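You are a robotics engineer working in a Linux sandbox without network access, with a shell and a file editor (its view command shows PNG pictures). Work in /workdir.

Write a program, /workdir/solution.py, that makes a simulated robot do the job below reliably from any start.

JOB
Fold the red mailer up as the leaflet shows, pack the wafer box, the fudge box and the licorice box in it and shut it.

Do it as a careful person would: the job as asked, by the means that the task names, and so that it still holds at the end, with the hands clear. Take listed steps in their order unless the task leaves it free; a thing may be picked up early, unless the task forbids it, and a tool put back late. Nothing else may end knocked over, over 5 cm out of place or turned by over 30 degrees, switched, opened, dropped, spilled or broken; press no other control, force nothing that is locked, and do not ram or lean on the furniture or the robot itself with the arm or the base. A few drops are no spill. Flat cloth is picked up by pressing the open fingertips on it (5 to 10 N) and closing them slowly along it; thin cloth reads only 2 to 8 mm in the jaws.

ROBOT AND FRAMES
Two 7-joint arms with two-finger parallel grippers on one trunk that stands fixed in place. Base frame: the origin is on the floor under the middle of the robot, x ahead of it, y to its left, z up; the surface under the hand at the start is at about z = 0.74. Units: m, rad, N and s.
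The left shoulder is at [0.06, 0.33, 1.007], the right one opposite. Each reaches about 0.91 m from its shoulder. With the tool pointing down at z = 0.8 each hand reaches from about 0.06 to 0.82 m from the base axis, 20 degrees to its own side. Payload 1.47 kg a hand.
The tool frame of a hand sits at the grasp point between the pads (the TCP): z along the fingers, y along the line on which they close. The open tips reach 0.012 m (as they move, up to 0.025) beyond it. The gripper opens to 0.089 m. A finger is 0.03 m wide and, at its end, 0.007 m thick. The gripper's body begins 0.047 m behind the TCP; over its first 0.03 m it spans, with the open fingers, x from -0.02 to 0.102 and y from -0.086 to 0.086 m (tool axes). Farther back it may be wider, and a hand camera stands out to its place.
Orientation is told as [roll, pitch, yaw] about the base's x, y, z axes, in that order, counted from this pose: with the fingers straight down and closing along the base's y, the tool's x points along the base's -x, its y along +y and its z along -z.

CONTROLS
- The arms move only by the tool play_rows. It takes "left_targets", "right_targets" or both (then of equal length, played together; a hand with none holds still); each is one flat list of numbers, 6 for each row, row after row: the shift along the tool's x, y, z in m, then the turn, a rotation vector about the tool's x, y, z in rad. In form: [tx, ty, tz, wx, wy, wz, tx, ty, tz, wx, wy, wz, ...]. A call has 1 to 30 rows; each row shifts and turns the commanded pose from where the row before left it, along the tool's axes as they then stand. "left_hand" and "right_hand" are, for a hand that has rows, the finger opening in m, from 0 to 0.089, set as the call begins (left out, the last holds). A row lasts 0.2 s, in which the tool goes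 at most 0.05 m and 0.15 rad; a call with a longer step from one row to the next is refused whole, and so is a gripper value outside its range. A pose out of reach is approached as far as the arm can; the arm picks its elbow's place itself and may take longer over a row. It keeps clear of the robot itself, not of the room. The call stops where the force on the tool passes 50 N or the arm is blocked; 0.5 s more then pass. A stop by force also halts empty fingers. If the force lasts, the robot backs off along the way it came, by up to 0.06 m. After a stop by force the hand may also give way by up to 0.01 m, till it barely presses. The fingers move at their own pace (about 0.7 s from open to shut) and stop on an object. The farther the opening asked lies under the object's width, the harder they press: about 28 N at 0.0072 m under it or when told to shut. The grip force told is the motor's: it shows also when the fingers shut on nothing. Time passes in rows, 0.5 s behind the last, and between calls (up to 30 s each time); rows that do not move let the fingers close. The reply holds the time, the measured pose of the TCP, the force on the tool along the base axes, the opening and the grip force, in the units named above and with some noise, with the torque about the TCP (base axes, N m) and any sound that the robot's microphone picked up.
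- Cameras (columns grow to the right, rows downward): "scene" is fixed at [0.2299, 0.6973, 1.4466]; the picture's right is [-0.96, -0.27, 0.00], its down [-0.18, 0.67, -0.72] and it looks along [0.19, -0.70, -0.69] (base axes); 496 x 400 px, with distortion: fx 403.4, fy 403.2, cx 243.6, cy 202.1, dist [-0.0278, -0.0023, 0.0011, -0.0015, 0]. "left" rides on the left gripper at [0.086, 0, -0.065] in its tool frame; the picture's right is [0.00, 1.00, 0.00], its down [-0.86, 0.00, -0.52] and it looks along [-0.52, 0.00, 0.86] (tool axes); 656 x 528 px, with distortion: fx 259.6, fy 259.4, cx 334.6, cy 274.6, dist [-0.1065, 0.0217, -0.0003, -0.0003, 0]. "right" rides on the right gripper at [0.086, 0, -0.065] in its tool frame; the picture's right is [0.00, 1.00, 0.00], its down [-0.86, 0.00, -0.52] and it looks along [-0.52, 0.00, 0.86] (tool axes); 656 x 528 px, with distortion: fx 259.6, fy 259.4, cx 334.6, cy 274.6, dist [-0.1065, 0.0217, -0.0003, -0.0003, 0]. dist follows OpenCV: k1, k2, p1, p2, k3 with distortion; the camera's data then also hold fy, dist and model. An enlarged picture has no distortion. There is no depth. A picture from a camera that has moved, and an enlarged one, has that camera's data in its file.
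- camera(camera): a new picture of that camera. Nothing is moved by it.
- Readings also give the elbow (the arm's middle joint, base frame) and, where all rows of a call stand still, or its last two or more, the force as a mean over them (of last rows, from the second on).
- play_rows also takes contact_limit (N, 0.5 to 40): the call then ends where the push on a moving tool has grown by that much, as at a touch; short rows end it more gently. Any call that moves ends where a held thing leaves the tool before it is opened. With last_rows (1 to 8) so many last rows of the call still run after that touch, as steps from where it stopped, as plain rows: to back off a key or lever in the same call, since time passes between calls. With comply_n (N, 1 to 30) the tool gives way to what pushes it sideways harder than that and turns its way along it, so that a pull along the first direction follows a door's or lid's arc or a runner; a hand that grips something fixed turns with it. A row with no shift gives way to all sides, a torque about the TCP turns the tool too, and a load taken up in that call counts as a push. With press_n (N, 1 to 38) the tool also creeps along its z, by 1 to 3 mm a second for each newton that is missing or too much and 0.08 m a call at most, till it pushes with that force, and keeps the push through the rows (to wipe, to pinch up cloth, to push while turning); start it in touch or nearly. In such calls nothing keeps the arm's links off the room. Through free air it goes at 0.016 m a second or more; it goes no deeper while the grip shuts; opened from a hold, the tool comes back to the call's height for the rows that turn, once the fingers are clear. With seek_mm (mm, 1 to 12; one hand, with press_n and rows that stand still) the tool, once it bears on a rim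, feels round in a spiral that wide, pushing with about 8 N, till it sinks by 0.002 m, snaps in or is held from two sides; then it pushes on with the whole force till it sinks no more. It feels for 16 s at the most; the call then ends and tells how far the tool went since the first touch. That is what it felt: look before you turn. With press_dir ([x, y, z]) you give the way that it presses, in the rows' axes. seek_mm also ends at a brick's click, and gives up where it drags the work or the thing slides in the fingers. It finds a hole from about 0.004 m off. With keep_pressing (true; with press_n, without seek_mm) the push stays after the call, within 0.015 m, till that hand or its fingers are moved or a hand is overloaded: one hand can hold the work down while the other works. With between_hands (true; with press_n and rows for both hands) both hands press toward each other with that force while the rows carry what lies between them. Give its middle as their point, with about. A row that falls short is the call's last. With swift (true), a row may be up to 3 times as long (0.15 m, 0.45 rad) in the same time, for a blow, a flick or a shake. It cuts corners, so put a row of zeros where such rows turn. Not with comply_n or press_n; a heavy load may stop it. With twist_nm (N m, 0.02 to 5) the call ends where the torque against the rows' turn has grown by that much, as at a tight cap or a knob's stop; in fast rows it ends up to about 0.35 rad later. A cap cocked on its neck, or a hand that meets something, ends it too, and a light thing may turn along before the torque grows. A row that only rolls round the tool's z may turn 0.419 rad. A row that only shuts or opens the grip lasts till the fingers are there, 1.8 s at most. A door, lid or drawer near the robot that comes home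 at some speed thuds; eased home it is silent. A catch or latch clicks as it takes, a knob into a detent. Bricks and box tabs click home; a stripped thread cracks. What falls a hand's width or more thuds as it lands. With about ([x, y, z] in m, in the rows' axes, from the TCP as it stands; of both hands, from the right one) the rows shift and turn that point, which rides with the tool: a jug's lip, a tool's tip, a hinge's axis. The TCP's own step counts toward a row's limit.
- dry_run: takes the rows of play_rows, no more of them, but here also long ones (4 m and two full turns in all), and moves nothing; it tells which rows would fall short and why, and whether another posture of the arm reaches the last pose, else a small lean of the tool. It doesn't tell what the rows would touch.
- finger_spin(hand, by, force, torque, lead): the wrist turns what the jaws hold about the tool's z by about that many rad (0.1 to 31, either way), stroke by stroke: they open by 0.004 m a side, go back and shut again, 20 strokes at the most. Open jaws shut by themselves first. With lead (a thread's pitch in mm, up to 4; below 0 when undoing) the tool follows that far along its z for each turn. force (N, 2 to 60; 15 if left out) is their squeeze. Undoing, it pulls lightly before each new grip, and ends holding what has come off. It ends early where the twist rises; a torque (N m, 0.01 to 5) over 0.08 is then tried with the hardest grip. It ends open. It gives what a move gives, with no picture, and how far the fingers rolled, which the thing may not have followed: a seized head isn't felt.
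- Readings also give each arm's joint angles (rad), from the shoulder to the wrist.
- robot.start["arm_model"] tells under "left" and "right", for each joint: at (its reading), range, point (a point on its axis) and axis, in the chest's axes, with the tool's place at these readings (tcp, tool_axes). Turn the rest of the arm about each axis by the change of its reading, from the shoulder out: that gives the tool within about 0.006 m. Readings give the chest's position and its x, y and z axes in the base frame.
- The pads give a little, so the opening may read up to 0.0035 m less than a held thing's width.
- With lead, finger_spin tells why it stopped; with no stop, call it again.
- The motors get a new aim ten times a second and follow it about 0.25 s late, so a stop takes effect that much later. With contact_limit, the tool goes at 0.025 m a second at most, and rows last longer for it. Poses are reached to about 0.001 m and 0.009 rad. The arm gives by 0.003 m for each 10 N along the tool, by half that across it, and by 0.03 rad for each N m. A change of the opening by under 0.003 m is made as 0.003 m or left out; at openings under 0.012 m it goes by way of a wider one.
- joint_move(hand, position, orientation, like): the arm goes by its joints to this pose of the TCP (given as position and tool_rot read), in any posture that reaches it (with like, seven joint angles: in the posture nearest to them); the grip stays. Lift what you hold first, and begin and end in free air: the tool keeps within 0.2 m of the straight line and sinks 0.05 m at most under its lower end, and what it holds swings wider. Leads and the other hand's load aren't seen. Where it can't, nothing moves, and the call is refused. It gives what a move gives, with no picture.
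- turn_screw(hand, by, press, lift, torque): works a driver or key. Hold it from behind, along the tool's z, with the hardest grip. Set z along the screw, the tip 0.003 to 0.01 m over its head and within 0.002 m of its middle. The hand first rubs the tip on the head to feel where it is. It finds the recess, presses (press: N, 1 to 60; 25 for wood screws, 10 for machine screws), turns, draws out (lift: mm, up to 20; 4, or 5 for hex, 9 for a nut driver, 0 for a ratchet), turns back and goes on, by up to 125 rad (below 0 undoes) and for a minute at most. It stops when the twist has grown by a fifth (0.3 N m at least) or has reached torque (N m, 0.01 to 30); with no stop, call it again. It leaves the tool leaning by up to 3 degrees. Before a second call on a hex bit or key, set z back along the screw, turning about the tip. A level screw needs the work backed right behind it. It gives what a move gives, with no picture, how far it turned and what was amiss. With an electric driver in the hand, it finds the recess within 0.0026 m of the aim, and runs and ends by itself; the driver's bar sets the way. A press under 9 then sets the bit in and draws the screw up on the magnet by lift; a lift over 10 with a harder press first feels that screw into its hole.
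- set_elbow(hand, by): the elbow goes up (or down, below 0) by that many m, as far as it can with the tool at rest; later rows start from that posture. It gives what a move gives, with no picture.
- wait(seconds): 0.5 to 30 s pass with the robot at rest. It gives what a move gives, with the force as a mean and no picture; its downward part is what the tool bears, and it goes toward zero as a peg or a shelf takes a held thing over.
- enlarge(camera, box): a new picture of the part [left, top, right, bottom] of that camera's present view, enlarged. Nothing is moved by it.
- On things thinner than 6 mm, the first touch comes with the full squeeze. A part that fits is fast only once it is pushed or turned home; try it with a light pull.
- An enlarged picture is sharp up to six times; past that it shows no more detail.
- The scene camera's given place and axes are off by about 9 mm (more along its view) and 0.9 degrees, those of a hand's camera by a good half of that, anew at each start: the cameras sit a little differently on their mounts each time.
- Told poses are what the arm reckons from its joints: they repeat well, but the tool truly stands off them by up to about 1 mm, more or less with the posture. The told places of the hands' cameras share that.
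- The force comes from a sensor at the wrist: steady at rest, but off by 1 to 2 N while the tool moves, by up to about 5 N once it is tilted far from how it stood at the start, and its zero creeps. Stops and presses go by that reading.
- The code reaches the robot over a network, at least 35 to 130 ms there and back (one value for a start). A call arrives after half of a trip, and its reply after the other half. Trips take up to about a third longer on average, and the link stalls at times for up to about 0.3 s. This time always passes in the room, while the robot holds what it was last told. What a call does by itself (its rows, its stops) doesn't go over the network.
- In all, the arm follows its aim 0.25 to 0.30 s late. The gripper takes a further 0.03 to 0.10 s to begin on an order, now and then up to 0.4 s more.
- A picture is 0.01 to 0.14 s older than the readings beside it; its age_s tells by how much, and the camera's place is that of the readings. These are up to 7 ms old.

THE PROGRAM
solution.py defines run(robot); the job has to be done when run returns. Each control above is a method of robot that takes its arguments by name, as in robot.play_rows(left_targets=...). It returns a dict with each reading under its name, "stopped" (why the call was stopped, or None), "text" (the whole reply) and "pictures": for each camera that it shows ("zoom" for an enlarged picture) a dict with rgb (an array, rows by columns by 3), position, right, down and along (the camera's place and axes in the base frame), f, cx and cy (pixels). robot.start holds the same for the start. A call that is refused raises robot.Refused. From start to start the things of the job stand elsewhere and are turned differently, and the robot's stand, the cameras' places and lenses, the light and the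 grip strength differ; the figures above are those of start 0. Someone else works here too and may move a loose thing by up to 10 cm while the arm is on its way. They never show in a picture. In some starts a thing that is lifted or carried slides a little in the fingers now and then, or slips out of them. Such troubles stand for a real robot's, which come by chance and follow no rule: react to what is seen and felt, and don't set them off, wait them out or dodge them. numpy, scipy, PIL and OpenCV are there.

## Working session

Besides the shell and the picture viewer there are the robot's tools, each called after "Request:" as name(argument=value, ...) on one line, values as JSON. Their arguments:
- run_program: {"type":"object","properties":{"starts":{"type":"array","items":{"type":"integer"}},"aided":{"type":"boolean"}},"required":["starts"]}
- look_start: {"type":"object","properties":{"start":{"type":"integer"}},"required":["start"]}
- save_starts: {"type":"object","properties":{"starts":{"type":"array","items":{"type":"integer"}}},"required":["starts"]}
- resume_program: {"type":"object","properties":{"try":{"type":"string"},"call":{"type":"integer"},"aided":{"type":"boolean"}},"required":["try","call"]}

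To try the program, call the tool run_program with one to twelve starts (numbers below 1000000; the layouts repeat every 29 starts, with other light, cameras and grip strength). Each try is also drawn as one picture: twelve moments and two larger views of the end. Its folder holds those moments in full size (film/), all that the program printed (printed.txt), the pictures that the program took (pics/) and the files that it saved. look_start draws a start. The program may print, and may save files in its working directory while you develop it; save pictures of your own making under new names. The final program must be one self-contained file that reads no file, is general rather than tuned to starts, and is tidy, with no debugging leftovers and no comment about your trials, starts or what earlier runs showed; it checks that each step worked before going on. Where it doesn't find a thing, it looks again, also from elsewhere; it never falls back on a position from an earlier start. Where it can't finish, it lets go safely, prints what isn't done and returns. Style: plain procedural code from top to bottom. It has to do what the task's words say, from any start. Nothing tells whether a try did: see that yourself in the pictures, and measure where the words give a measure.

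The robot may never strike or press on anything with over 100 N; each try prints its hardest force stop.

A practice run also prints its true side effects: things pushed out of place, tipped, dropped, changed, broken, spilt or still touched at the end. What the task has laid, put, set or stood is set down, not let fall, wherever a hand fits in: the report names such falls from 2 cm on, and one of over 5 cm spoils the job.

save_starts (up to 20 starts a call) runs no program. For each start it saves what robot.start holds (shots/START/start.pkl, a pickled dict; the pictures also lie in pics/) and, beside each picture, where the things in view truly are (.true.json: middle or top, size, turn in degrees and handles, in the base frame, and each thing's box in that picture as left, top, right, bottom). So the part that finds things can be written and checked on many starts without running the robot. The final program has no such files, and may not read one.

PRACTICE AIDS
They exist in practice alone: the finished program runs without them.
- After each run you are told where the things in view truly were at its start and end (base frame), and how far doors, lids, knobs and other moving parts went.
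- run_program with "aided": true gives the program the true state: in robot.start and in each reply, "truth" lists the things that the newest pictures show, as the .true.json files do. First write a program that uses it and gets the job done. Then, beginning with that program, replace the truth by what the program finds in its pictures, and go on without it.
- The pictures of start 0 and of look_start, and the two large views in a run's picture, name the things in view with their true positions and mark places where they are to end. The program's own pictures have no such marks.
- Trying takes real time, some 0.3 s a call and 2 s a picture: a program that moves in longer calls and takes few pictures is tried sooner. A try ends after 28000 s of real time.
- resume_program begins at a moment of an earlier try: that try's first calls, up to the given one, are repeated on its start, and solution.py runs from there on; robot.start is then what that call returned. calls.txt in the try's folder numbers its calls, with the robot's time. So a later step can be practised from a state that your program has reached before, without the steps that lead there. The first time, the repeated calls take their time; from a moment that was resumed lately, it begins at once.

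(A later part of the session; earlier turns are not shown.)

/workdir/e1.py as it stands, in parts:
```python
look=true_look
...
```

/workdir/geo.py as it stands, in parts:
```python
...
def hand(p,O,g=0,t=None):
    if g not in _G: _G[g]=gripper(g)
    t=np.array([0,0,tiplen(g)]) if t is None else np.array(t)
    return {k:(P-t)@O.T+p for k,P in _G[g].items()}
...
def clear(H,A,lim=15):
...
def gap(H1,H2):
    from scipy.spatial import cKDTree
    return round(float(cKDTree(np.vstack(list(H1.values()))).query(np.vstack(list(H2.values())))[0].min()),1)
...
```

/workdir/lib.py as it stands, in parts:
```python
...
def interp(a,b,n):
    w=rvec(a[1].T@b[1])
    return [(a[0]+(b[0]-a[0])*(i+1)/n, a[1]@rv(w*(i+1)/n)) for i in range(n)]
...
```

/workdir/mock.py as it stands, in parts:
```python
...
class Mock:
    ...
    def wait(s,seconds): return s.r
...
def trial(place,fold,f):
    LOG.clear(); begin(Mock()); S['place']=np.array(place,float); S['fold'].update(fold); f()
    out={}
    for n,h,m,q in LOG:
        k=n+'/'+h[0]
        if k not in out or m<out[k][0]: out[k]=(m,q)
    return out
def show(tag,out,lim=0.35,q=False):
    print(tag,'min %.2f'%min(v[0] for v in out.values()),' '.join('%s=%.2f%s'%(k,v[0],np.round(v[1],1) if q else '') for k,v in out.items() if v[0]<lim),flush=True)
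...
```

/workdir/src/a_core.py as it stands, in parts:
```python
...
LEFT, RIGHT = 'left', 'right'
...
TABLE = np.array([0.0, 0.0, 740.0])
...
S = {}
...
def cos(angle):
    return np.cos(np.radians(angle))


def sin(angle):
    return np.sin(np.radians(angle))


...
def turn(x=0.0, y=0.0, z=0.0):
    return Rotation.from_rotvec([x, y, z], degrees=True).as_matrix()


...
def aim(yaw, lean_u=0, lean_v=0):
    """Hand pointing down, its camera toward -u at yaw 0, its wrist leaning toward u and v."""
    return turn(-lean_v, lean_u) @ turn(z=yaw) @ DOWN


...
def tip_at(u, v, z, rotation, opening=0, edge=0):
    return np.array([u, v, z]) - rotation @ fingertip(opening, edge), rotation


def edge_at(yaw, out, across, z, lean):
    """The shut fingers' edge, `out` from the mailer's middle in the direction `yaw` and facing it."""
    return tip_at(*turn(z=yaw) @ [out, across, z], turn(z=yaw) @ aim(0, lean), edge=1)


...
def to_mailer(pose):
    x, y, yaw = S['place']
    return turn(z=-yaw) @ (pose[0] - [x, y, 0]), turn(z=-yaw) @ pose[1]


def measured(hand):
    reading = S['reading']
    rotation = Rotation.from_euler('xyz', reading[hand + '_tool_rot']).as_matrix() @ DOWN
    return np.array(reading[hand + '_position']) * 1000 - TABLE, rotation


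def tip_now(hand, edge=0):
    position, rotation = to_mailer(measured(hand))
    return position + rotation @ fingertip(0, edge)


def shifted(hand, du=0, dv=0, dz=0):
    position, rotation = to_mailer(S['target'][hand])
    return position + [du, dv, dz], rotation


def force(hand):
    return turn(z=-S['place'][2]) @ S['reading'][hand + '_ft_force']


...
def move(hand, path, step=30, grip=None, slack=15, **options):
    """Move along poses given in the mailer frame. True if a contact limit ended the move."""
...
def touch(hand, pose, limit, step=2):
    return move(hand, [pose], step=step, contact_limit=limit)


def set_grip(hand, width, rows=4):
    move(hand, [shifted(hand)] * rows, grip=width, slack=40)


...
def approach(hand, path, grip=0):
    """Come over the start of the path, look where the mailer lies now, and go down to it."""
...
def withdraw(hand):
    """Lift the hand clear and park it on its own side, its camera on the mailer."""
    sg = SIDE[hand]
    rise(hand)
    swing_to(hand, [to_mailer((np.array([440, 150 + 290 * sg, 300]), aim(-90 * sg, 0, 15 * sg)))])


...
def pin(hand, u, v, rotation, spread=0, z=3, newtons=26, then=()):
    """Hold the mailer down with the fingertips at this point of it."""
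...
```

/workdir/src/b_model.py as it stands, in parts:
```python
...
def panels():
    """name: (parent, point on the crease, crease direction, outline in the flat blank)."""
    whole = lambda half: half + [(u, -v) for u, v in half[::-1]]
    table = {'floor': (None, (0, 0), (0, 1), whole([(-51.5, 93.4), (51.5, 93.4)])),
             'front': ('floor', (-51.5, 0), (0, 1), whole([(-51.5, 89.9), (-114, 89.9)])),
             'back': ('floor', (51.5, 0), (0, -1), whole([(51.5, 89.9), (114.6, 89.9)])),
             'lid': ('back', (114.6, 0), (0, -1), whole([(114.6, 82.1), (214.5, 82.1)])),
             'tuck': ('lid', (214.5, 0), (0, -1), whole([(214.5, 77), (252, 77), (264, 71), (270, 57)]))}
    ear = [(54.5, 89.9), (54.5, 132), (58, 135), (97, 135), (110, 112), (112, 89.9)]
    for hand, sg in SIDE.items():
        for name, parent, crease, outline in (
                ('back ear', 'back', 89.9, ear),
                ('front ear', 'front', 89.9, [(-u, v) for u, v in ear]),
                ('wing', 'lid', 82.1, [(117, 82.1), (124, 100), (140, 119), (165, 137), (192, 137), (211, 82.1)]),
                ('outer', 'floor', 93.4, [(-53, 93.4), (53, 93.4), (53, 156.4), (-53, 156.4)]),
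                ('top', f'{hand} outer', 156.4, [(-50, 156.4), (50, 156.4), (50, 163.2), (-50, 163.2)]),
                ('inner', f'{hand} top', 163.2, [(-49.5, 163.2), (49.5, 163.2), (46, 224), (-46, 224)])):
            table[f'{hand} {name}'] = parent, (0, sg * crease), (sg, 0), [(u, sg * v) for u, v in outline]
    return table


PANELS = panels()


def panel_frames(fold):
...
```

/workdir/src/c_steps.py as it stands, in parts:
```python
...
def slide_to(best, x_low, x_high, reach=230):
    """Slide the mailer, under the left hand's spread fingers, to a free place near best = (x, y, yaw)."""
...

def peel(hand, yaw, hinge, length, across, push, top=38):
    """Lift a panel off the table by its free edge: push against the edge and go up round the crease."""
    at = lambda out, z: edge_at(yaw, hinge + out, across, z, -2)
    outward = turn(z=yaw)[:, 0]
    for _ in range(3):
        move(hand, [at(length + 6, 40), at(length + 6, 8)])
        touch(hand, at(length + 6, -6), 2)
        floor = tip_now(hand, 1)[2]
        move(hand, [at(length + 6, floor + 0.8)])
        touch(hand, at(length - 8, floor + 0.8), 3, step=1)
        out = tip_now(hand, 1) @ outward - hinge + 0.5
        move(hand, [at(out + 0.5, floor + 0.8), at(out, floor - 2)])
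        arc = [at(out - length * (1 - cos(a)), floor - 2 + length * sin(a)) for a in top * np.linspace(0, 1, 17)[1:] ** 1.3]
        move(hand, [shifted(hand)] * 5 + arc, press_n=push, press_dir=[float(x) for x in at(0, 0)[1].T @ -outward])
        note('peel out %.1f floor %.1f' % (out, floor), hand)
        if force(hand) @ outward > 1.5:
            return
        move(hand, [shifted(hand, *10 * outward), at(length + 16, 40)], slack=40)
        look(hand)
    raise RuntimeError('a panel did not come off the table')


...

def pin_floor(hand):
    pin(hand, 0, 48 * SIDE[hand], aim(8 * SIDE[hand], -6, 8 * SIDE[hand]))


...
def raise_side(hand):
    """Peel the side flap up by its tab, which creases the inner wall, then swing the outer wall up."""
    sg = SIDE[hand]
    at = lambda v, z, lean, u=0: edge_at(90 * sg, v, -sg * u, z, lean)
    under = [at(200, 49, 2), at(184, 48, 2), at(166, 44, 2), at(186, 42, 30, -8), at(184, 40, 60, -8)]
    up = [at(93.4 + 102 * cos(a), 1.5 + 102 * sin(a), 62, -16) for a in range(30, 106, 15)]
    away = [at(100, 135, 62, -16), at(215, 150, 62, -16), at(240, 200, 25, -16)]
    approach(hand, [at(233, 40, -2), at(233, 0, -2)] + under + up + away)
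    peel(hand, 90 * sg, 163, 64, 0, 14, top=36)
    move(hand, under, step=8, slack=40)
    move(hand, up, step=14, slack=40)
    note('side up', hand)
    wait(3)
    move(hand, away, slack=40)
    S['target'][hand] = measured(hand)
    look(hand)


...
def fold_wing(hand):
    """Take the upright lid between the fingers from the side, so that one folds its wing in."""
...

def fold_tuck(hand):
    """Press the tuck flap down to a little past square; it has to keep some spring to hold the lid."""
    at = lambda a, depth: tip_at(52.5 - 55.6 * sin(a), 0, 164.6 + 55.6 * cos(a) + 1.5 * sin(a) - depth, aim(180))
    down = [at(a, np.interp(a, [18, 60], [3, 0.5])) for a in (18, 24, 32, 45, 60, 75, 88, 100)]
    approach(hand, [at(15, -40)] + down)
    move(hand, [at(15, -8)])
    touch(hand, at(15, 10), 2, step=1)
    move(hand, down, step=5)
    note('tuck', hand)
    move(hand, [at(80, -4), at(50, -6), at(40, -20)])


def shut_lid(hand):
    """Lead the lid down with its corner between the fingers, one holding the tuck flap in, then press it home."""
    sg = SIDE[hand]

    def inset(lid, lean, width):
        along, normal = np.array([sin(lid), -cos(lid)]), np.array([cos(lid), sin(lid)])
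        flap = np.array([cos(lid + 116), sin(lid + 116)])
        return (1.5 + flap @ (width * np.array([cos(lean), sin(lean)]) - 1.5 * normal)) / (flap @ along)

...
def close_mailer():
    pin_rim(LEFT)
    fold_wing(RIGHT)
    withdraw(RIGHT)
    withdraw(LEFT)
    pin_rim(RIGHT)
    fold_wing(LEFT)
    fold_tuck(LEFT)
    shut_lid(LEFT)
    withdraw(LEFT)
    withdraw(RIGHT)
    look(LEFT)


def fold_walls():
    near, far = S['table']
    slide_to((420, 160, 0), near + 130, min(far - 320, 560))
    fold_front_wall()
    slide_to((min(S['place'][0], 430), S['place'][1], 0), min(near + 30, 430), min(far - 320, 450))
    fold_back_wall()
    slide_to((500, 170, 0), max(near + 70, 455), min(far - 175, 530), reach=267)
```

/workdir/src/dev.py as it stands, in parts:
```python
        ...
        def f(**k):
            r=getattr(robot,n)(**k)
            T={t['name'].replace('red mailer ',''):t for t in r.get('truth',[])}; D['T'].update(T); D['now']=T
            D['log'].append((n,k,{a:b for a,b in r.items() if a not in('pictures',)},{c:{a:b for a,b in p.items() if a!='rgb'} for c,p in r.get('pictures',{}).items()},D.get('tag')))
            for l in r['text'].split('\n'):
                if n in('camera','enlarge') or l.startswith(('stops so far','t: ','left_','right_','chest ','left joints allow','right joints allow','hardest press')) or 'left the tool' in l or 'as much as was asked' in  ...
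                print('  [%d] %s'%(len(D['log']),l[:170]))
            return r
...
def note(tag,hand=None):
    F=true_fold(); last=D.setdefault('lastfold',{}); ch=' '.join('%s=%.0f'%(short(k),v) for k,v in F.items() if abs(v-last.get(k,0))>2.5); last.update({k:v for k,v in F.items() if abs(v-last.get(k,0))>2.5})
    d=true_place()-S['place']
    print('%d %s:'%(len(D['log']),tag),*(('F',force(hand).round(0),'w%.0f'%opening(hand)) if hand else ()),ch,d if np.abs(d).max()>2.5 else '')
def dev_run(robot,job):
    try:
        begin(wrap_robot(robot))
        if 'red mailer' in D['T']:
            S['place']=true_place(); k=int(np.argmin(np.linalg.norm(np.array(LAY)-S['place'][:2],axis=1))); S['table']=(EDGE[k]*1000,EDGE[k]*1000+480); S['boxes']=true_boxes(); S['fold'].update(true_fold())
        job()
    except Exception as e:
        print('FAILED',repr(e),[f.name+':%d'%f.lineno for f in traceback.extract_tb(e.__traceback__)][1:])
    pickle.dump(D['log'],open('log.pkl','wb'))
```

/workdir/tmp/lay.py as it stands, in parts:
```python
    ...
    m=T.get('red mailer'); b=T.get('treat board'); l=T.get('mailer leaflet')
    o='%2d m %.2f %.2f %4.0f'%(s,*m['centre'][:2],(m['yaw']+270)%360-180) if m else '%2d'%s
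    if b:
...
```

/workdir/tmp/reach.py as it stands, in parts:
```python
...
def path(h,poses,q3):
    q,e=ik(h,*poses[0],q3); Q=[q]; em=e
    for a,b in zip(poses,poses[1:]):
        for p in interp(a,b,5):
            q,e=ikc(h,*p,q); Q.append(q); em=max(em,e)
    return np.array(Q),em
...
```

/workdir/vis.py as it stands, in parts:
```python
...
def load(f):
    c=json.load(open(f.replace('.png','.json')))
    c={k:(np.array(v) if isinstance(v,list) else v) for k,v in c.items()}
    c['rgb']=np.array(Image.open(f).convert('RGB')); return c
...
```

View /workdir/tmp/m.png

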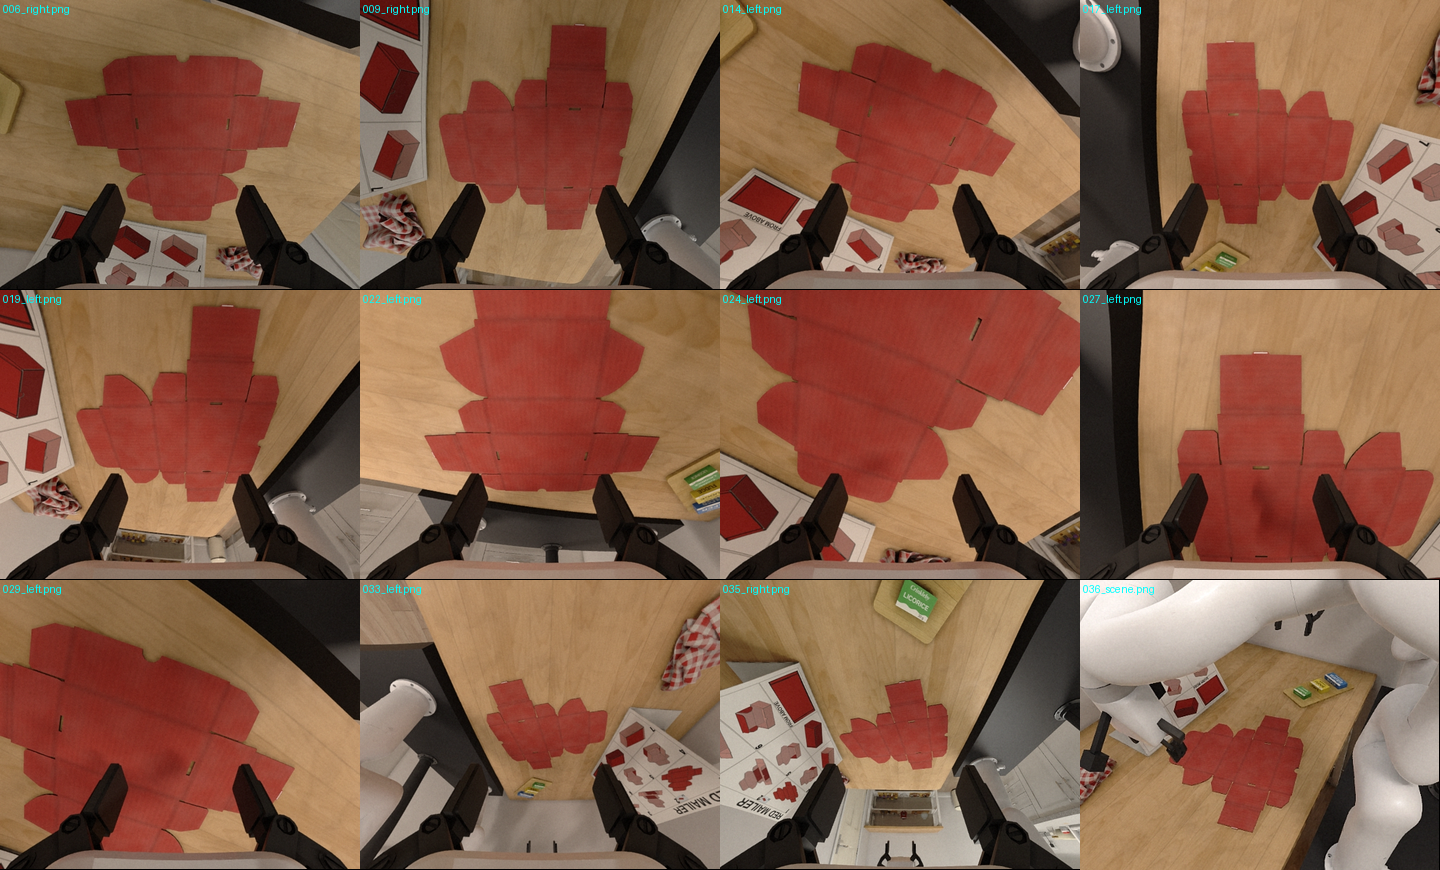

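```bash
cd /workdir && cat > src/b_vision.py <<'EOF'


# ---------------------------------------------------------------- pictures

def prepare(camera, picture):
    """An undistorted picture with its camera, and which of its pixels are red card and which are wood."""
    lens = np.array([[picture['f'], 0, picture['cx']], [0, picture.get('fy', picture['f']), picture['cy']], [0, 0, 1]])
    rgb = cv2.undistort(np.ascontiguousarray(picture['rgb']), lens, np.array(picture.get('dist', np.zeros(5)), float))
    rgb = cv2.GaussianBlur(rgb.astype(np.float32), (0, 0), 0.8)
    red, green, blue = rgb.transpose(2, 0, 1)
    redness, yellowness = (red - green) / (red + green + 12), (green - blue) / (green + blue + 12)
    card = (redness > 0.29) & (yellowness < 0.22)
    wood = (redness > 0.03) & (redness < 0.25) & (yellowness > 0.1) & (red > 45)
    return dict(camera=camera, lens=lens, rgb=rgb, card=card, wood=wood, contrast=red - 1.6 * green,
                position=np.array(picture['position']) * 1000 - TABLE,
                axes=np.array([picture['right'], picture['down'], picture['along']]))


def take(camera):
    return prepare(camera, S['robot'].camera(camera=camera)['pictures'][camera])


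def project(shot, points, mount=None):
    """Pixels of world points. `mount` is how the camera sits off its told place: shift and turn."""
    mount = S['mount'][shot['camera']] if mount is None else mount
    seen = ((points - shot['position']) @ shot['axes'].T - mount[:3]) @ turn(*mount[3:])
    return np.clip((seen / np.maximum(seen[..., 2:], 5)) @ shot['lens'][:2].T, -8000, 8000)


def pixel_values(image, pixels):
    flat = pixels.reshape(-1, 2)
    columns, rows = np.round(flat).astype(int).T
    inside = (columns >= 0) & (rows >= 0) & (columns < image.shape[1]) & (rows < image.shape[0])
    values = np.zeros((len(flat),) + image.shape[2:], image.dtype)
    values[inside] = image[rows[inside], columns[inside]]
    return values.reshape(pixels.shape[:-1] + image.shape[2:])


def on_panels(points, place, fold):
    """World positions of points that are given per panel, in the flat blank."""
    frames = panel_frames(fold)
    local = np.concatenate([part @ frames[name][0].T + frames[name][1] for name, part in points.items()])
    return local @ turn(z=place[2]).T + [place[0], place[1], 0]


def silhouette(shot, place, fold):
    mask = np.zeros(shot['card'].shape, np.uint8)
    corners = project(shot, on_panels(CORNERS, place, fold))
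    for panel in np.split(corners, np.cumsum([len(part) for part in CORNERS.values()])[:-1]):
        cv2.fillConvexPoly(mask, cv2.convexHull((16 * panel).astype(np.int32)), 1, shift=4)
    return mask


def outline_matches(shot, place, fold, radius):
    """Model points on the mailer's silhouette, with the picture's edge found across from each."""
    pixels = project(shot, on_panels(RIM, place, fold)).reshape(-1, 4, 2)
    along = pixels[:, 2] - (pixels[:, 0] + pixels[:, 1]) / 2
    normal = along[:, ::-1] * [1, -1] / np.maximum(np.linalg.norm(along, axis=1, keepdims=True), 1e-6)
    normal *= np.where(np.sum(normal * ((pixels[:, 0] + pixels[:, 1]) / 2 - pixels[:, 3]), 1) < 0, -1, 1)[:, None]
    face = (np.sum(normal * (pixels[:, 1] - pixels[:, 0]), 1) > 0).astype(int)
    point = pixels[np.arange(len(face)), face]
    mask = silhouette(shot, place, fold)
    free = pixel_values(mask, point + 1.5 * normal) + pixel_values(mask, point + 4 * normal) == 0
    index = np.flatnonzero(free & (np.linalg.norm(along, axis=1) > 0.05))
    if not len(index):
        return index, np.zeros((0, 2)), np.zeros((0, 2))
    point, normal = point[index], normal[index]
    steps = np.arange(-radius - 2, radius + 2.5, 0.5)
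    line = (point[:, None] + steps[:, None] * normal[:, None]).astype(np.float32)
    profile = cv2.remap(shot['contrast'], line, None, cv2.INTER_LINEAR)
    fall = (profile[:, :-4] - profile[:, 4:]) * pixel_values(shot['card'], line[:, 2:-2] - 2.5 * normal[:, None])
    fall = fall * pixel_values(shot['wood'], line[:, 2:-2] + 3 * normal[:, None])
    peak = np.argmax(fall[:, 2:-2] * (1 - 0.3 * np.abs(steps[4:-4]) / radius), 1) + 2
    near = peak[:, None] + np.arange(-2, 3)
    weight = np.maximum(np.take_along_axis(profile[:, :-4] - profile[:, 4:], near, 1), 1e-3) ** 2
    offset = np.sum(weight * steps[near + 2], 1) / weight.sum(1)
    good = fall[np.arange(len(peak)), peak] > 12
    return (4 * index + face[index])[good], normal[good], (point + offset[:, None] * normal)[good]


def refine(shots, place, fold, slack, cameras=(), radii=(14, 14, 8, 8, 5, 3, 3)):
    """Fit the place, the creases in `slack` (name: leeway) and the named cameras' mounts to the outline."""
    def unpack(x):
        mounts = dict(S['mount'], **dict(zip(cameras, x[3 + len(slack):].reshape(-1, 6))))
        return x[:3], dict(fold, **dict(zip(slack, x[3:]))), mounts

    def misses(x):
        place, fold, mounts = unpack(x)
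        points = on_panels(RIM, place, fold)
        return np.concatenate([np.sum(normal * (project(shot, points[index], mounts[shot['camera']]) - edge), 1)
                               for shot, (index, normal, edge) in zip(shots, matches)])
    prior = np.concatenate([place, [fold[name] for name in slack], np.zeros(6 * len(cameras))])
    spread = np.concatenate([[30, 30, 10], list(slack.values()), np.tile([8, 8, 10, 0.7, 0.7, 0.7], len(cameras))])
    x = np.concatenate([prior[:3 + len(slack)]] + [S['mount'][camera] for camera in cameras])
    for radius in radii:
        place, bent, S['mount'] = unpack(x)
        matches = [outline_matches(shot, place, bent, radius) for shot in shots]
        for _ in range(2):
            miss = misses(x)
            jacobian = np.stack([(misses(x + 0.05 * unit) - miss) / 0.05 for unit in np.eye(len(x))], 1)
            weight = 1 / (1 + (4 * miss / radius) ** 2) / 4
            information = jacobian.T @ (weight[:, None] * jacobian) + np.diag(spread ** -2.0)
            x = x - np.linalg.solve(information, jacobian.T @ (weight * miss) + (x - prior) / spread ** 2)
    place, bent, S['mount'] = unpack(x)
    return place, bent, misses(x), np.sqrt(np.diag(np.linalg.inv(information)))
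EOF
python3 - <<'EOF'
s=open('/workdir/src/b_model.py').read()
s=s.replace('''PANELS = panels()
''','''def rim_points(outline):
    """Every 5 mm round a panel: the point on both faces, one a little farther on, and the panel's middle."""
    corners, points = np.array(outline, float), []
    for start, end in zip(corners, np.roll(corners, -1, 0)):
        length = np.linalg.norm(end - start)
        for distance in np.arange(2.5, length - 1, 5):
            here, ahead = (start + (end - start) * d / length for d in (distance, distance + 1))
            points += [[*here, -1.5], [*here, 1.5], [*ahead, 0], [*corners.mean(0), 0]]
    return np.array(points)


PANELS = panels()
CORNERS = {name: np.array([[u, v, z] for u, v in panel[3] for z in (-1.5, 1.5)]) for name, panel in PANELS.items()}
RIM = {name: rim_points(panel[3]) for name, panel in PANELS.items()}
''')
open('/workdir/src/b_model.py','w').write(s)
EOF
cat > off.py <<'EOF'
# offline access to the program's vision
import sys,glob,json,pickle,numpy as np,cv2,time
from PIL import Image
np.set_printoptions(precision=1,suppress=True,linewidth=200)
src=''.join(open(f).read() for f in ['/workdir/src/a_core.py']+sorted(glob.glob('/workdir/src/b_*.py'))+['/workdir/src/c_steps.py','/workdir/src/dev.py'])
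exec(src,globals())
def loadpic(f):
    c=json.load(open(f.replace('.png','.json'))); c['rgb']=np.array(Image.open(f).convert('RGB'))
    if c.get('dist') is None: c.pop('dist',None)
    n=f.split('_')[-1][:-4]; s=prepare('scene' if n=='zoom' else n,c); s['file']=f; return s
def reset(): S['mount']={c:np.zeros(6) for c in('left','right','scene')}; S['fold']={n:0. for n in PANELS}
def overlay(shot,place,fold,matches=True):
    im=np.clip(shot['rgb'],0,255).astype(np.uint8).copy(); m=silhouette(shot,place,fold)
    cv2.drawContours(im,cv2.findContours(m,cv2.RETR_LIST,cv2.CHAIN_APPROX_NONE)[0],-1,(0,255,255),1)
    if matches:
        for p in outline_matches(shot,place,fold,3)[2]: cv2.circle(im,tuple(int(round(x)) for x in p),1,(0,0,255),-1)
    return im
def topview(shot,place,ur,vr,res,z=3):
    u=np.arange(*ur,res); v=np.arange(vr[1],vr[0],-res); P=np.stack([*np.meshgrid(u,v),np.full((len(v),len(u)),z)],-1)@turn(z=place[2]).T+[place[0],place[1],0]
    return cv2.remap(shot['rgb'],project(shot,P).astype(np.float32),None,cv2.INTER_CUBIC)
def sheet(ims,cols,out,sc=1):
    h=max(i.shape[0] for i in ims); w=max(i.shape[1] for i in ims); M=np.zeros((h*((len(ims)+cols-1)//cols),w*cols,3),np.uint8)
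    for k,i in enumerate(ims): M[k//cols*h:k//cols*h+i.shape[0],k%cols*w:k%cols*w+i.shape[1]]=np.clip(i,0,255)
    Image.fromarray(cv2.resize(M,None,fx=sc,fy=sc,interpolation=cv2.INTER_AREA)).save(out)
reset()
EOF
cat > tmp/v1.py <<'EOF'
exec(open('/workdir/off.py').read())
shots=[loadpic(f) for f in sorted(glob.glob('/workdir/runs/077_start20/pics/*.png'))]
t=time.time()
place,fold,miss,sd=refine(shots,np.array([392,153,12.7]),S['fold'],{},('left','right','scene'))
print(place,S['mount'],len(miss),np.median(abs(miss)),sd,time.time()-t)
for s in shots:
    p,_,m,sd=refine([s],place,fold,{},radii=(5,3,3)); print(s['file'][-14:],p-place,len(m),'%.2f %.2f'%(np.median(m),np.median(abs(m))))
pickle.dump((place,S['mount']),open('/workdir/tmp/cal77.pkl','wb'))
by={s['file'].split('/')[-1][:3]:s for s in shots}
ims=[]
for k,ur,vr in (('024',(40,280),(0,150)),('027',(-125,115),(60,240))):
    res=0.25; im=np.clip(topview(by[k],place,ur,vr,res),0,255).astype(np.uint8).copy()
    for n,p in PANELS.items():
        P=(np.array(p[3])-[ur[0],vr[1]])*[1,-1]/res; cv2.polylines(im,[(P*16).astype(np.int32)],True,(0,255,255),1,cv2.LINE_AA,4)
    for u in range(-120,281,20): cv2.putText(im,str(u),(int((u-ur[0])/res)-8,10),0,0.35,(0,0,0)); cv2.line(im,(int((u-ur[0])/res),12),(int((u-ur[0])/res),20),(0,0,0))
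    for v in range(0,241,20): cv2.putText(im,'-'+str(v),(0,int((vr[1]-v)/res)+3),0,0.35,(0,0,0))
    ims.append(im)
Image.fromarray(np.vstack(ims)).save('/workdir/tmp/m.png')
EOF
python3 tmp/v1.py
```

```text
[391.7 152.9  12.7] {'left': array([ 2.7, -1.8, -0.8,  0.3,  0.3, -0.3]), 'right': array([ 1.2, -2.1,  5.6, -0.1,  0.2, -0.6]), 'scene': array([ 2.6, -7.6,  6.7, -0.5, -0.2,  0.4])} 4141 0.46925290072798337 [0.1 0.1 0.  0.3 0.2 0.1 0.  0.  0.  0.5 0.5 0.2 0.1 0.1 0.  2.2 2.7 1.2 0.2 0.1 0.1] 0.5400497913360596
s/000_left.png [ 0.3 -0.2  0. ] 300 -0.02 0.19
/000_right.png [-0.4  0.2  0.1] 86 0.11 0.53
/000_scene.png [ 0.4 -0.   0. ] 309 -0.01 0.16
/006_right.png [0.  0.3 0. ] 316 -0.02 0.49
/009_right.png [ 0.2 -0.2 -0. ] 301 -0.02 0.46
s/014_left.png [-0.4  0.1  0. ] 312 -0.01 0.45
s/017_left.png [-0.1 -0.1 -0. ] 303 0.02 0.49
s/019_left.png [ 0. -0. -0.] 300 0.01 0.45
s/022_left.png [-0.2 -0.   0. ] 228 0.12 0.52
s/024_left.png [ 0.5 -0.4  0.1] 163 -0.13 0.96
s/027_left.png [0.1 0.  0. ] 156 -0.04 0.87
s/029_left.png [-0.1  0.4 -0.1] 180 -0.13 0.60
s/033_left.png [-0.1 -0.1 -0. ] 315 0.08 0.15
/035_right.png [ 0.1 -0.1 -0. ] 309 0.02 0.13
/036_scene.png [ 0.2 -0.1 -0. ] 288 0.02 0.15
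s/037_zoom.png [-0.3  0.2 -0. ] 275 -0.06 0.48
```

View /workdir/tmp/m.png

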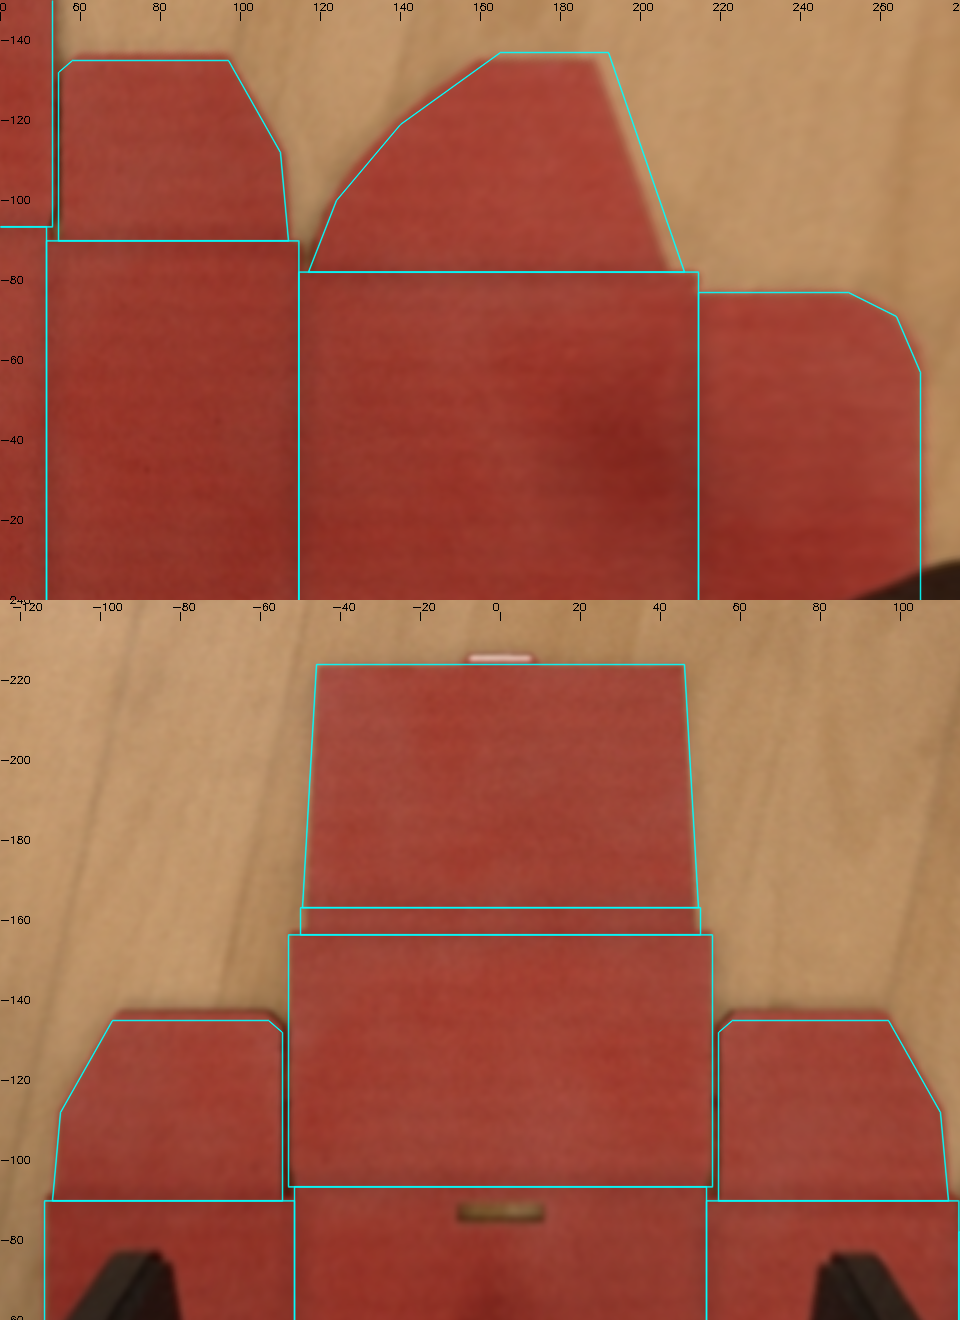

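```bash
cd /workdir && python3 - <<'EOF'
s=open('/workdir/src/b_model.py').read()
s=s.replace("[(117, 82.1), (124, 100), (140, 119), (165, 137), (192, 137), (211, 82.1)]","[(116, 82.1), (123.5, 100), (139, 119), (163, 136), (188.5, 136), (207, 82.1)]")
s=s.replace("[(54.5, 89.9), (54.5, 132), (58, 135), (97, 135), (110, 112), (112, 89.9)]","[(55, 89.9), (55, 134), (58, 137), (96, 137), (110.5, 112), (112, 89.9)]")
open('/workdir/src/b_model.py','w').write(s)
EOF
cat > tmp/v2.py <<'EOF'
exec(open('/workdir/off.py').read())
shots=[loadpic(f) for f in sorted(glob.glob('/workdir/runs/077_start20/pics/*.png'))]
place,fold,miss,sd=refine(shots,np.array([392,153,12.7]),S['fold'],{},('left','right','scene'))
print(place,S['mount'],len(miss),'%.2f'%np.median(abs(miss)))
flat=np.concatenate(list(RIM.values())); names=np.concatenate([[n]*len(v) for n,v in RIM.items()]); R={}
for s in shots:
    if s['camera']=='scene' and 'zoom' not in s['file'] or s['position'][2]>330 and s['camera']!='scene': continue
    idx,nrm,edge=outline_matches(s,place,fold,5); W=on_panels(RIM,place,fold)
    for i,n,e in zip(idx,nrm,edge):
        b=i//4*4; t=flat[b+2,:2]-flat[b,:2]; o=np.array([t[1],-t[0]]); o*=np.sign(o@(flat[b,:2]-flat[b+3,:2]))
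        p0,p1=project(s,np.array([W[i],W[i]+turn(z=place[2])@[*o,0]])); d=(e-p0)@n/((p1-p0)@n)
        R.setdefault((names[i].replace('left ','').replace('right ','').replace('front ear','back ear'),round(abs(o[0]),2)*np.sign(o[0]*flat[b,0]),round(abs(o[1]),2)),[]).append((abs(flat[b,0]),abs(flat[b,1]),d))
for k,v in R.items():
    v=np.array(v); ax=1 if abs(k[1])>k[2] else 0; v=v[np.argsort(v[:,ax])]; parts=np.array_split(v,3)
    if len(v)>8: print(k[0],'%.2f %.2f'%k[1:],len(v),' | '.join('(%.0f,%.0f) %+.1f'%tuple(np.median(p,0)) for p in parts))
EOF
python3 tmp/v2.py
```

```text
[391.8 153.   12.7] {'left': array([ 2.8, -1.7, -0.9,  0.3,  0.3, -0.3]), 'right': array([ 1.4, -1.8,  5.6,  0. ,  0.2, -0.7]), 'scene': array([-0.3, -3.6,  8. , -0.3, -0.1,  0.4])} 4176 0.12
front 1.00 0.00 304 (114,22) -0.0 | (114,48) +0.0 | (114,77) +0.0
lid 0.00 1.00 29 (207,82) +0.7 | (212,82) +0.3 | (212,82) +0.2
lid 1.00 0.00 17 (214,80) -0.1 | (214,80) -0.1 | (214,80) -0.0
tuck 0.00 1.00 130 (222,77) +0.0 | (234,77) +0.1 | (244,77) +0.1
tuck 0.45 0.89 36 (254,76) +0.5 | (258,74) +0.4 | (262,72) +0.1
tuck 0.92 0.39 53 (269,59) +0.8 | (267,64) +1.2 | (265,68) +0.5
tuck 1.00 0.00 163 (270,10) +0.3 | (270,30) +0.5 | (270,50) +0.6
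back ear -0.71 0.71 21 (57,136) -0.5 | (57,136) -0.5 | (57,136) -0.4
back ear 0.00 1.00 268 (66,137) -0.0 | (76,137) +0.0 | (86,137) +0.0
back ear 0.87 0.50 219 (107,118) +0.1 | (102,126) +0.2 | (100,131) +0.1
back ear 1.00 0.07 152 (112,95) +0.0 | (111,100) +0.1 | (111,110) +0.1
wing -0.92 0.39 55 (119,89) +0.6 | (121,94) +0.8 | (123,98) +0.8
wing -0.77 0.63 110 (125,102) +1.3 | (131,110) +1.6 | (138,117) +1.3
wing -0.58 0.82 132 (143,122) +1.2 | (151,128) +1.7 | (159,133) +1.4
wing 0.00 1.00 105 (166,136) -0.2 | (176,136) -0.3 | (186,136) -0.2
wing 0.95 0.32 226 (204,91) +0.1 | (197,110) +0.0 | (191,129) -0.1
outer 1.00 0.00 126 (53,141) -0.1 | (53,146) -0.1 | (53,151) -0.1
outer 0.00 1.00 11 (50,156) +0.1 | (50,156) +0.6 | (50,156) +0.1
top 1.00 0.00 30 (50,159) -1.2 | (50,161) -1.3 | (50,161) -1.4
inner 1.00 0.06 453 (49,172) -0.7 | (48,192) -0.6 | (47,212) -0.5
inner 0.00 1.00 327 (8,224) +0.1 | (24,224) -0.2 | (38,224) -0.2
```

```bash
cd /workdir && python3 - <<'EOF'
s=open('/workdir/src/b_model.py').read()
s=s.replace("[(116, 82.1), (123.5, 100), (139, 119), (163, 136), (188.5, 136), (207, 82.1)]","[(115.5, 82.1), (122.5, 100), (138, 120), (160.5, 136), (188.5, 136), (207, 82.1)]")
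s=s.replace("[(214.5, 77), (252, 77), (264, 71), (270, 57)]","[(214.5, 77), (254, 77), (265, 71), (270.5, 59)]")
s=s.replace("[(-50, 156.4), (50, 156.4), (50, 163.2), (-50, 163.2)]","[(-48.8, 156.4), (48.8, 156.4), (48.8, 163.2), (-48.8, 163.2)]")
s=s.replace("[(-49.5, 163.2), (49.5, 163.2), (46, 224), (-46, 224)]","[(-48.8, 163.2), (48.8, 163.2), (45.5, 223.8), (-45.5, 223.8)]")
open('/workdir/src/b_model.py','w').write(s)
s=open('/workdir/src/c_steps.py').read()
a=s.index('def peel('); b=s.index('def pin_floor')
s=s[:a]+'''def peel(hand, edge, facing, radius, push, crease, top=38):
    """Lift a panel off the table by its free edge: push against the edge and go up round the crease.

    `edge` is the point in the flat blank, `facing` the edge's direction and `radius` its distance from the crease.
    """
    outward, back, rotation = turn(z=facing)[:, 0], turn(z=90 * round(facing / 90))[:, 0], turn(z=facing) @ aim(0, -2)
    at = lambda out, z, a=0: tip_at(*[*edge, z + radius * sin(a)] + out * outward - radius * (1 - cos(a)) * back, rotation, edge=1)
    for _ in range(4):
        start = max(S['fold'][crease], 0)
        if start > 30:
            return move(hand, [at(12, 0, start), at(5, -8, start)])
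        move(hand, [at(6, 40), at(6, 8)])
        touch(hand, at(6, -6), 2)
        floor = tip_now(hand, 1)[2] - min(8, radius * sin(start))
        move(hand, [at(6, floor + 0.8, start)])
        touch(hand, at(-10, floor + 0.8, start), 3, step=1)
        out = (to_mailer(measured(hand))[0] - at(0, 0, start)[0]) @ outward + 0.5
        move(hand, [at(out + 0.5, floor + 0.8, start), at(out, floor - 2, start)])
        arc = [at(out, floor - 2, start + (top - start) * part ** 1.3) for part in np.linspace(0, 1, 17)[1:]]
        move(hand, [shifted(hand)] * 14 + arc, press_n=push, press_dir=[float(x) for x in rotation.T @ -outward])
        note('peel out %.1f floor %.1f' % (out, floor), hand)
        if force(hand) @ outward > 1.2:
            return
        move(hand, [shifted(hand, *12 * outward), at(16, 60)], slack=40)
        look(hand, crease)
    raise RuntimeError(f'the {crease} panel did not come off the table')


def fold_front_wall():
    pin(LEFT, 15, -20, aim(180, 10, 35), newtons=28)
    up = [edge_at(180, 87.5, 20, 48, 0), edge_at(180, 72, 45, 48, 0)]
    over = [edge_at(180, 51.5 + 48 * cos(a) + 1.5 * sin(a), 68, 1.5 + 48 * sin(a) - 1.5 * cos(a), (a - 90) / 2)
            for a in range(90, 154, 7)]
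    approach(RIGHT, [edge_at(180, 120, 20, z, -2) for z in (40, 0)] + up + over)
    peel(RIGHT, (-114, -20), 180, 62.5, 13, 'front')
    move(RIGHT, up, step=8, slack=40)
    note('front up', RIGHT)
    move(RIGHT, over)
    note('front over', RIGHT)
    wait(15)
    move(RIGHT, over[::-1] + [edge_at(180, 72, 68, 52, 0), edge_at(180, 82, 68, 120, 0)])
    S['fold']['front'] = 87
    withdraw(RIGHT)
    withdraw(LEFT)


def start_back_wall():
    """Raise the back wall by the rear edge of a lid wing; farther out, the lid's crease would give first."""
    at = lambda a, under, lean: tip_at(53 + 144 * cos(a), 115, 144 * sin(a) - under, aim(19, 0, lean), edge=1)
    up = [at(42, 3, 0), at(52, 5, 5), at(62, 8, 12), at(74, 12, 15), at(86, 12, 15)]
    pin(RIGHT, 0, 45, aim(0, -8, -20))
    approach(LEFT, [at(0, -40, 0), at(0, 0, 0)] + up)
    peel(LEFT, (195.7, 115), 19, 144, 7, 'back', top=32)
    move(LEFT, up, step=10, slack=40)
    note('back up', LEFT)
    wait(3)
    move(LEFT, [shifted(LEFT, du=15, dv=50), shifted(LEFT, du=15, dv=110, dz=40)], slack=40)
    S['fold']['back'] = 38
    withdraw(RIGHT)


def fold_back_wall():
    """Swing the half raised lid over by its end, then press the back wall well past upright."""
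    def by_end(a):
        radius = 219 - np.interp(a, [90, 140], [0, 25])
        return edge_at(0, 51.5 + radius * cos(a), -45, radius * sin(a) - np.interp(a, [90, 140], [20, 0]), np.interp(a, [40, 80], [-10, -1]))
    on_lid = lambda r, a: edge_at(0, 51.5 + r * cos(a) + 1.5 * sin(a), -45, 1.5 + r * sin(a) - 1.5 * cos(a), 22)
    over = [on_lid(190, 135), on_lid(140, 134), on_lid(75, 138), on_lid(75, 149)]
    pin(RIGHT, 0, -195, aim(90, 0, -10), spread=50)
    swing = [by_end(a) for a in np.linspace(S['fold']['back'] - 9, 135, 14)]
    approach(LEFT, swing + over)
    move(LEFT, swing, step=12)
    note('back 135', LEFT)
    move(LEFT, over, step=12)
    note('back over', LEFT)
    wait(15)
    move(LEFT, [on_lid(80, 130), on_lid(190, 125), on_lid(260, 120)], step=20)
    S['fold']['back'] = 87
    withdraw(LEFT)
    withdraw(RIGHT)


'''+s[b:]
s=s.replace("peel(hand, 90 * sg, 163, 64, 0, 14, top=36)","peel(hand, (0, 227 * sg), 90 * sg, 64, 14, f'{hand} inner', top=36)")
a=s.index('def fold_tuck('); b=s.index('def shut_lid')
s=s[:a]+'''def fold_tuck():
    """Take the tuck flap from the side and roll it a little past square; it has to keep some spring to hold the lid."""
    def at(a, v):
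        return tip_at(52 - 30 * sin(a), v, 164.6 + 30 * cos(a), turn(y=-a) @ aim(90, 0, 75), 10)
    roll = [at(a, 54) for a in range(0, 106, 15)]
    approach(LEFT, [at(0, 130)] + roll + [at(50, 130)], grip=40)
    move(LEFT, roll[:1], step=15)
    set_grip(LEFT, 5)
    move(LEFT, roll)
    note('tuck', LEFT)
    move(LEFT, [at(75, 54), at(52, 54)])
    set_grip(LEFT, 30)
    move(LEFT, [at(52, 130), at(20, 170)])
    note('tuck rest', LEFT)


'''+s[b:]
s=s.replace("""    fold_wing(LEFT)
    fold_tuck(LEFT)
""","""    fold_tuck()
    fold_wing(LEFT)
""")
a=s.index('def fold_walls')
s=s[:a]+'''def fold_walls():
    near, far = S['table']
    slide_to((490, 170, 0), near + 130, min(far - 285, 560))
    fold_front_wall()
    slide_to((490, 170, 0), near + 60, min(far - 285, 510), reach=267 if far > 760 else 230)
    start_back_wall()
    fold_back_wall()
    slide_to((500, 170, 0), max(near + 60, 455), min(far - 175, 530), reach=267)
'''
open('/workdir/src/c_steps.py','w').write(s)
s=open('/workdir/src/dev.py').read().replace("EDGE[k]*1000+480","EDGE[k]*1000+450"); open('/workdir/src/dev.py','w').write(s)
EOF
cat > tmp/m2.py <<'EOF'
import sys; sys.path.insert(0,'/workdir')
import geo
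from mock import *
for a,under,lean in ((32,2,0),(42,3,0),(47,4,2),(52,5,5),(57,6,8),(62,8,12),(68,10,13),(74,12,15),(80,12,15),(86,12,15)):
    H=geo.hand(np.array([53+144*cos(a),115,144*sin(a)-under]),aim(19,0,lean),0,(15.4,0,24.2)); Rr=geo.hand(np.array([0,45,6.]),aim(0,-8,-20))
    print(a,geo.clear(H,{'back':a,'front':87},12),geo.clear(Rr,{'back':a,'front':87},12),geo.gap(H,Rr))
Lh=geo.hand(np.array([15,-20,8.]),aim(180,10,35))
for out,ac,z,lean in ((120,20,0,-2),(87.5,20,48,0),(72,45,48,0),(53,68,49.5,0),(30,68,44,15),(9.4,68,24.6,31)):
    print(out,geo.gap(Lh,geo.hand(np.array([-out,-ac,z]),aim(180,-lean),0,(15.4,0,24.2))))
for a in (0,30,60,90,105):
    H=geo.hand(np.array([52-30*sin(a),54,164.6+30*cos(a)]),turn(y=-a)@aim(90,0,75),5); print(a,geo.clear(H,{'back':90,'front':90,'tuck':a,'outerL':90,'topL':90,'innerL':90,'bearL':90,'fearL':90},15))
for x,y in ((330,140),(350,220),(540,140),(550,200)): show('front %d %d'%(x,y),trial((x,y,0),{},fold_front_wall),q=True)
for x,y in ((330,140),(350,220),(500,140),(510,200)): show('back %d %d'%(x,y),trial((x,y,0),{'front':87},lambda:(start_back_wall(),fold_back_wall())),q=True)
for x,y in ((460,140),(470,220),(500,170),(530,200)): show('tuck %d %d'%(x,y),trial((x,y,0),{'front':90,'back':90},fold_tuck),q=True)
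EOF
python3 tmp/m2.py
```

```text
32 {'pad-wingL': 0.0} {'pad-base': 0.0, 'pad-table': 1.9} 89.6
42 {'pad-wingL': 0.0} {'pad-base': 0.0, 'pad-table': 1.9} 89.4
47 {'link-tuck': 10.3, 'pad-wingL': 0.0} {'pad-base': 0.0, 'pad-table': 1.9} 90.0
52 {'link-tuck': 9.8, 'pad-wingL': 0.0} {'pad-base': 0.0, 'pad-table': 1.9} 91.2
57 {'link-tuck': 9.7, 'pad-wingL': 0.0} {'pad-base': 0.0, 'pad-table': 1.9} 91.5
62 {'link-tuck': 10.8, 'pad-wingL': 0.0} {'pad-base': 0.0, 'pad-table': 1.9} 92.4
68 {'link-tuck': 10.7, 'pad-wingL': 0.0} {'pad-base': 0.0, 'pad-table': 1.9} 89.5
74 {'pad-wingL': 0.0} {'pad-base': 0.0, 'pad-table': 1.9} 89.1
80 {'pad-wingL': 0.0} {'pad-base': 0.0, 'pad-table': 1.9} 87.7
86 {'pad-wingL': 0.0} {'pad-base': 0.0, 'pad-table': 1.9} 82.5
120 32.0
87.5 26.4
72 33.7
53 50.3
30 55.1
9.4 39.6
0 {'pad-tuck': 0.5}
30 {'pad-lid': 14.2, 'pad-tuck': 0.5}
60 {'pad-lid': 13.5, 'pad-tuck': 0.7}
90 {'pad-lid': 13.1, 'pad-tuck': 0.9}
105 {'pad-lid': 10.4, 'pad-tuck': 1.0, 'body-wingL': 13.8}
front 330 140 min 0.44 
front 350 220 min 0.48 
front 540 140 min 0.53 
front 550 200 min 0.53 
back 330 140 min 0.40 
back 350 220 min 0.28 fold_back_wall/l=0.28[ 0.5 -0.7  0.2  2.8  0.1  1.  -2.6]
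back 500 140 min 0.20 rise/l=0.30[-0.9  0.4  0.9  1.8 -0.   1.1 -2.9] start_back_wall/l=0.30[-0.9  0.4  0.9  1.8 -0.   1.1 -2.9] fold_back_wall/l=0.20[ 0.3  1.   0.   0.6 -0.1  1.4 -2.8]
back 510 200 min 0.18 rise/l=0.18[-1.   0.5  0.8  1.7 -0.1  1.2 -3. ] start_back_wall/l=0.18[-1.   0.5  0.8  1.7 -0.1  1.2 -3. ]
tuck 460 140 min 0.07 fold_tuck/l=0.07[-0.6  0.7  0.3  1.5 -2.2 -1.6  1. ]
tuck 470 220 min -0.22 fold_tuck/l=-0.22[-1.3  1.5  1.1  1.7 -2.8 -1.  -0.9]
tuck 500 170 min -0.12 fold_tuck/l=-0.12[-0.6  0.9  0.3  1.1 -2.2 -1.7  1.1]
tuck 530 200 min -0.82 fold_tuck/l=-0.82[-1.7  2.   1.4  2.2 -0.5  0.8 -3.3]
```

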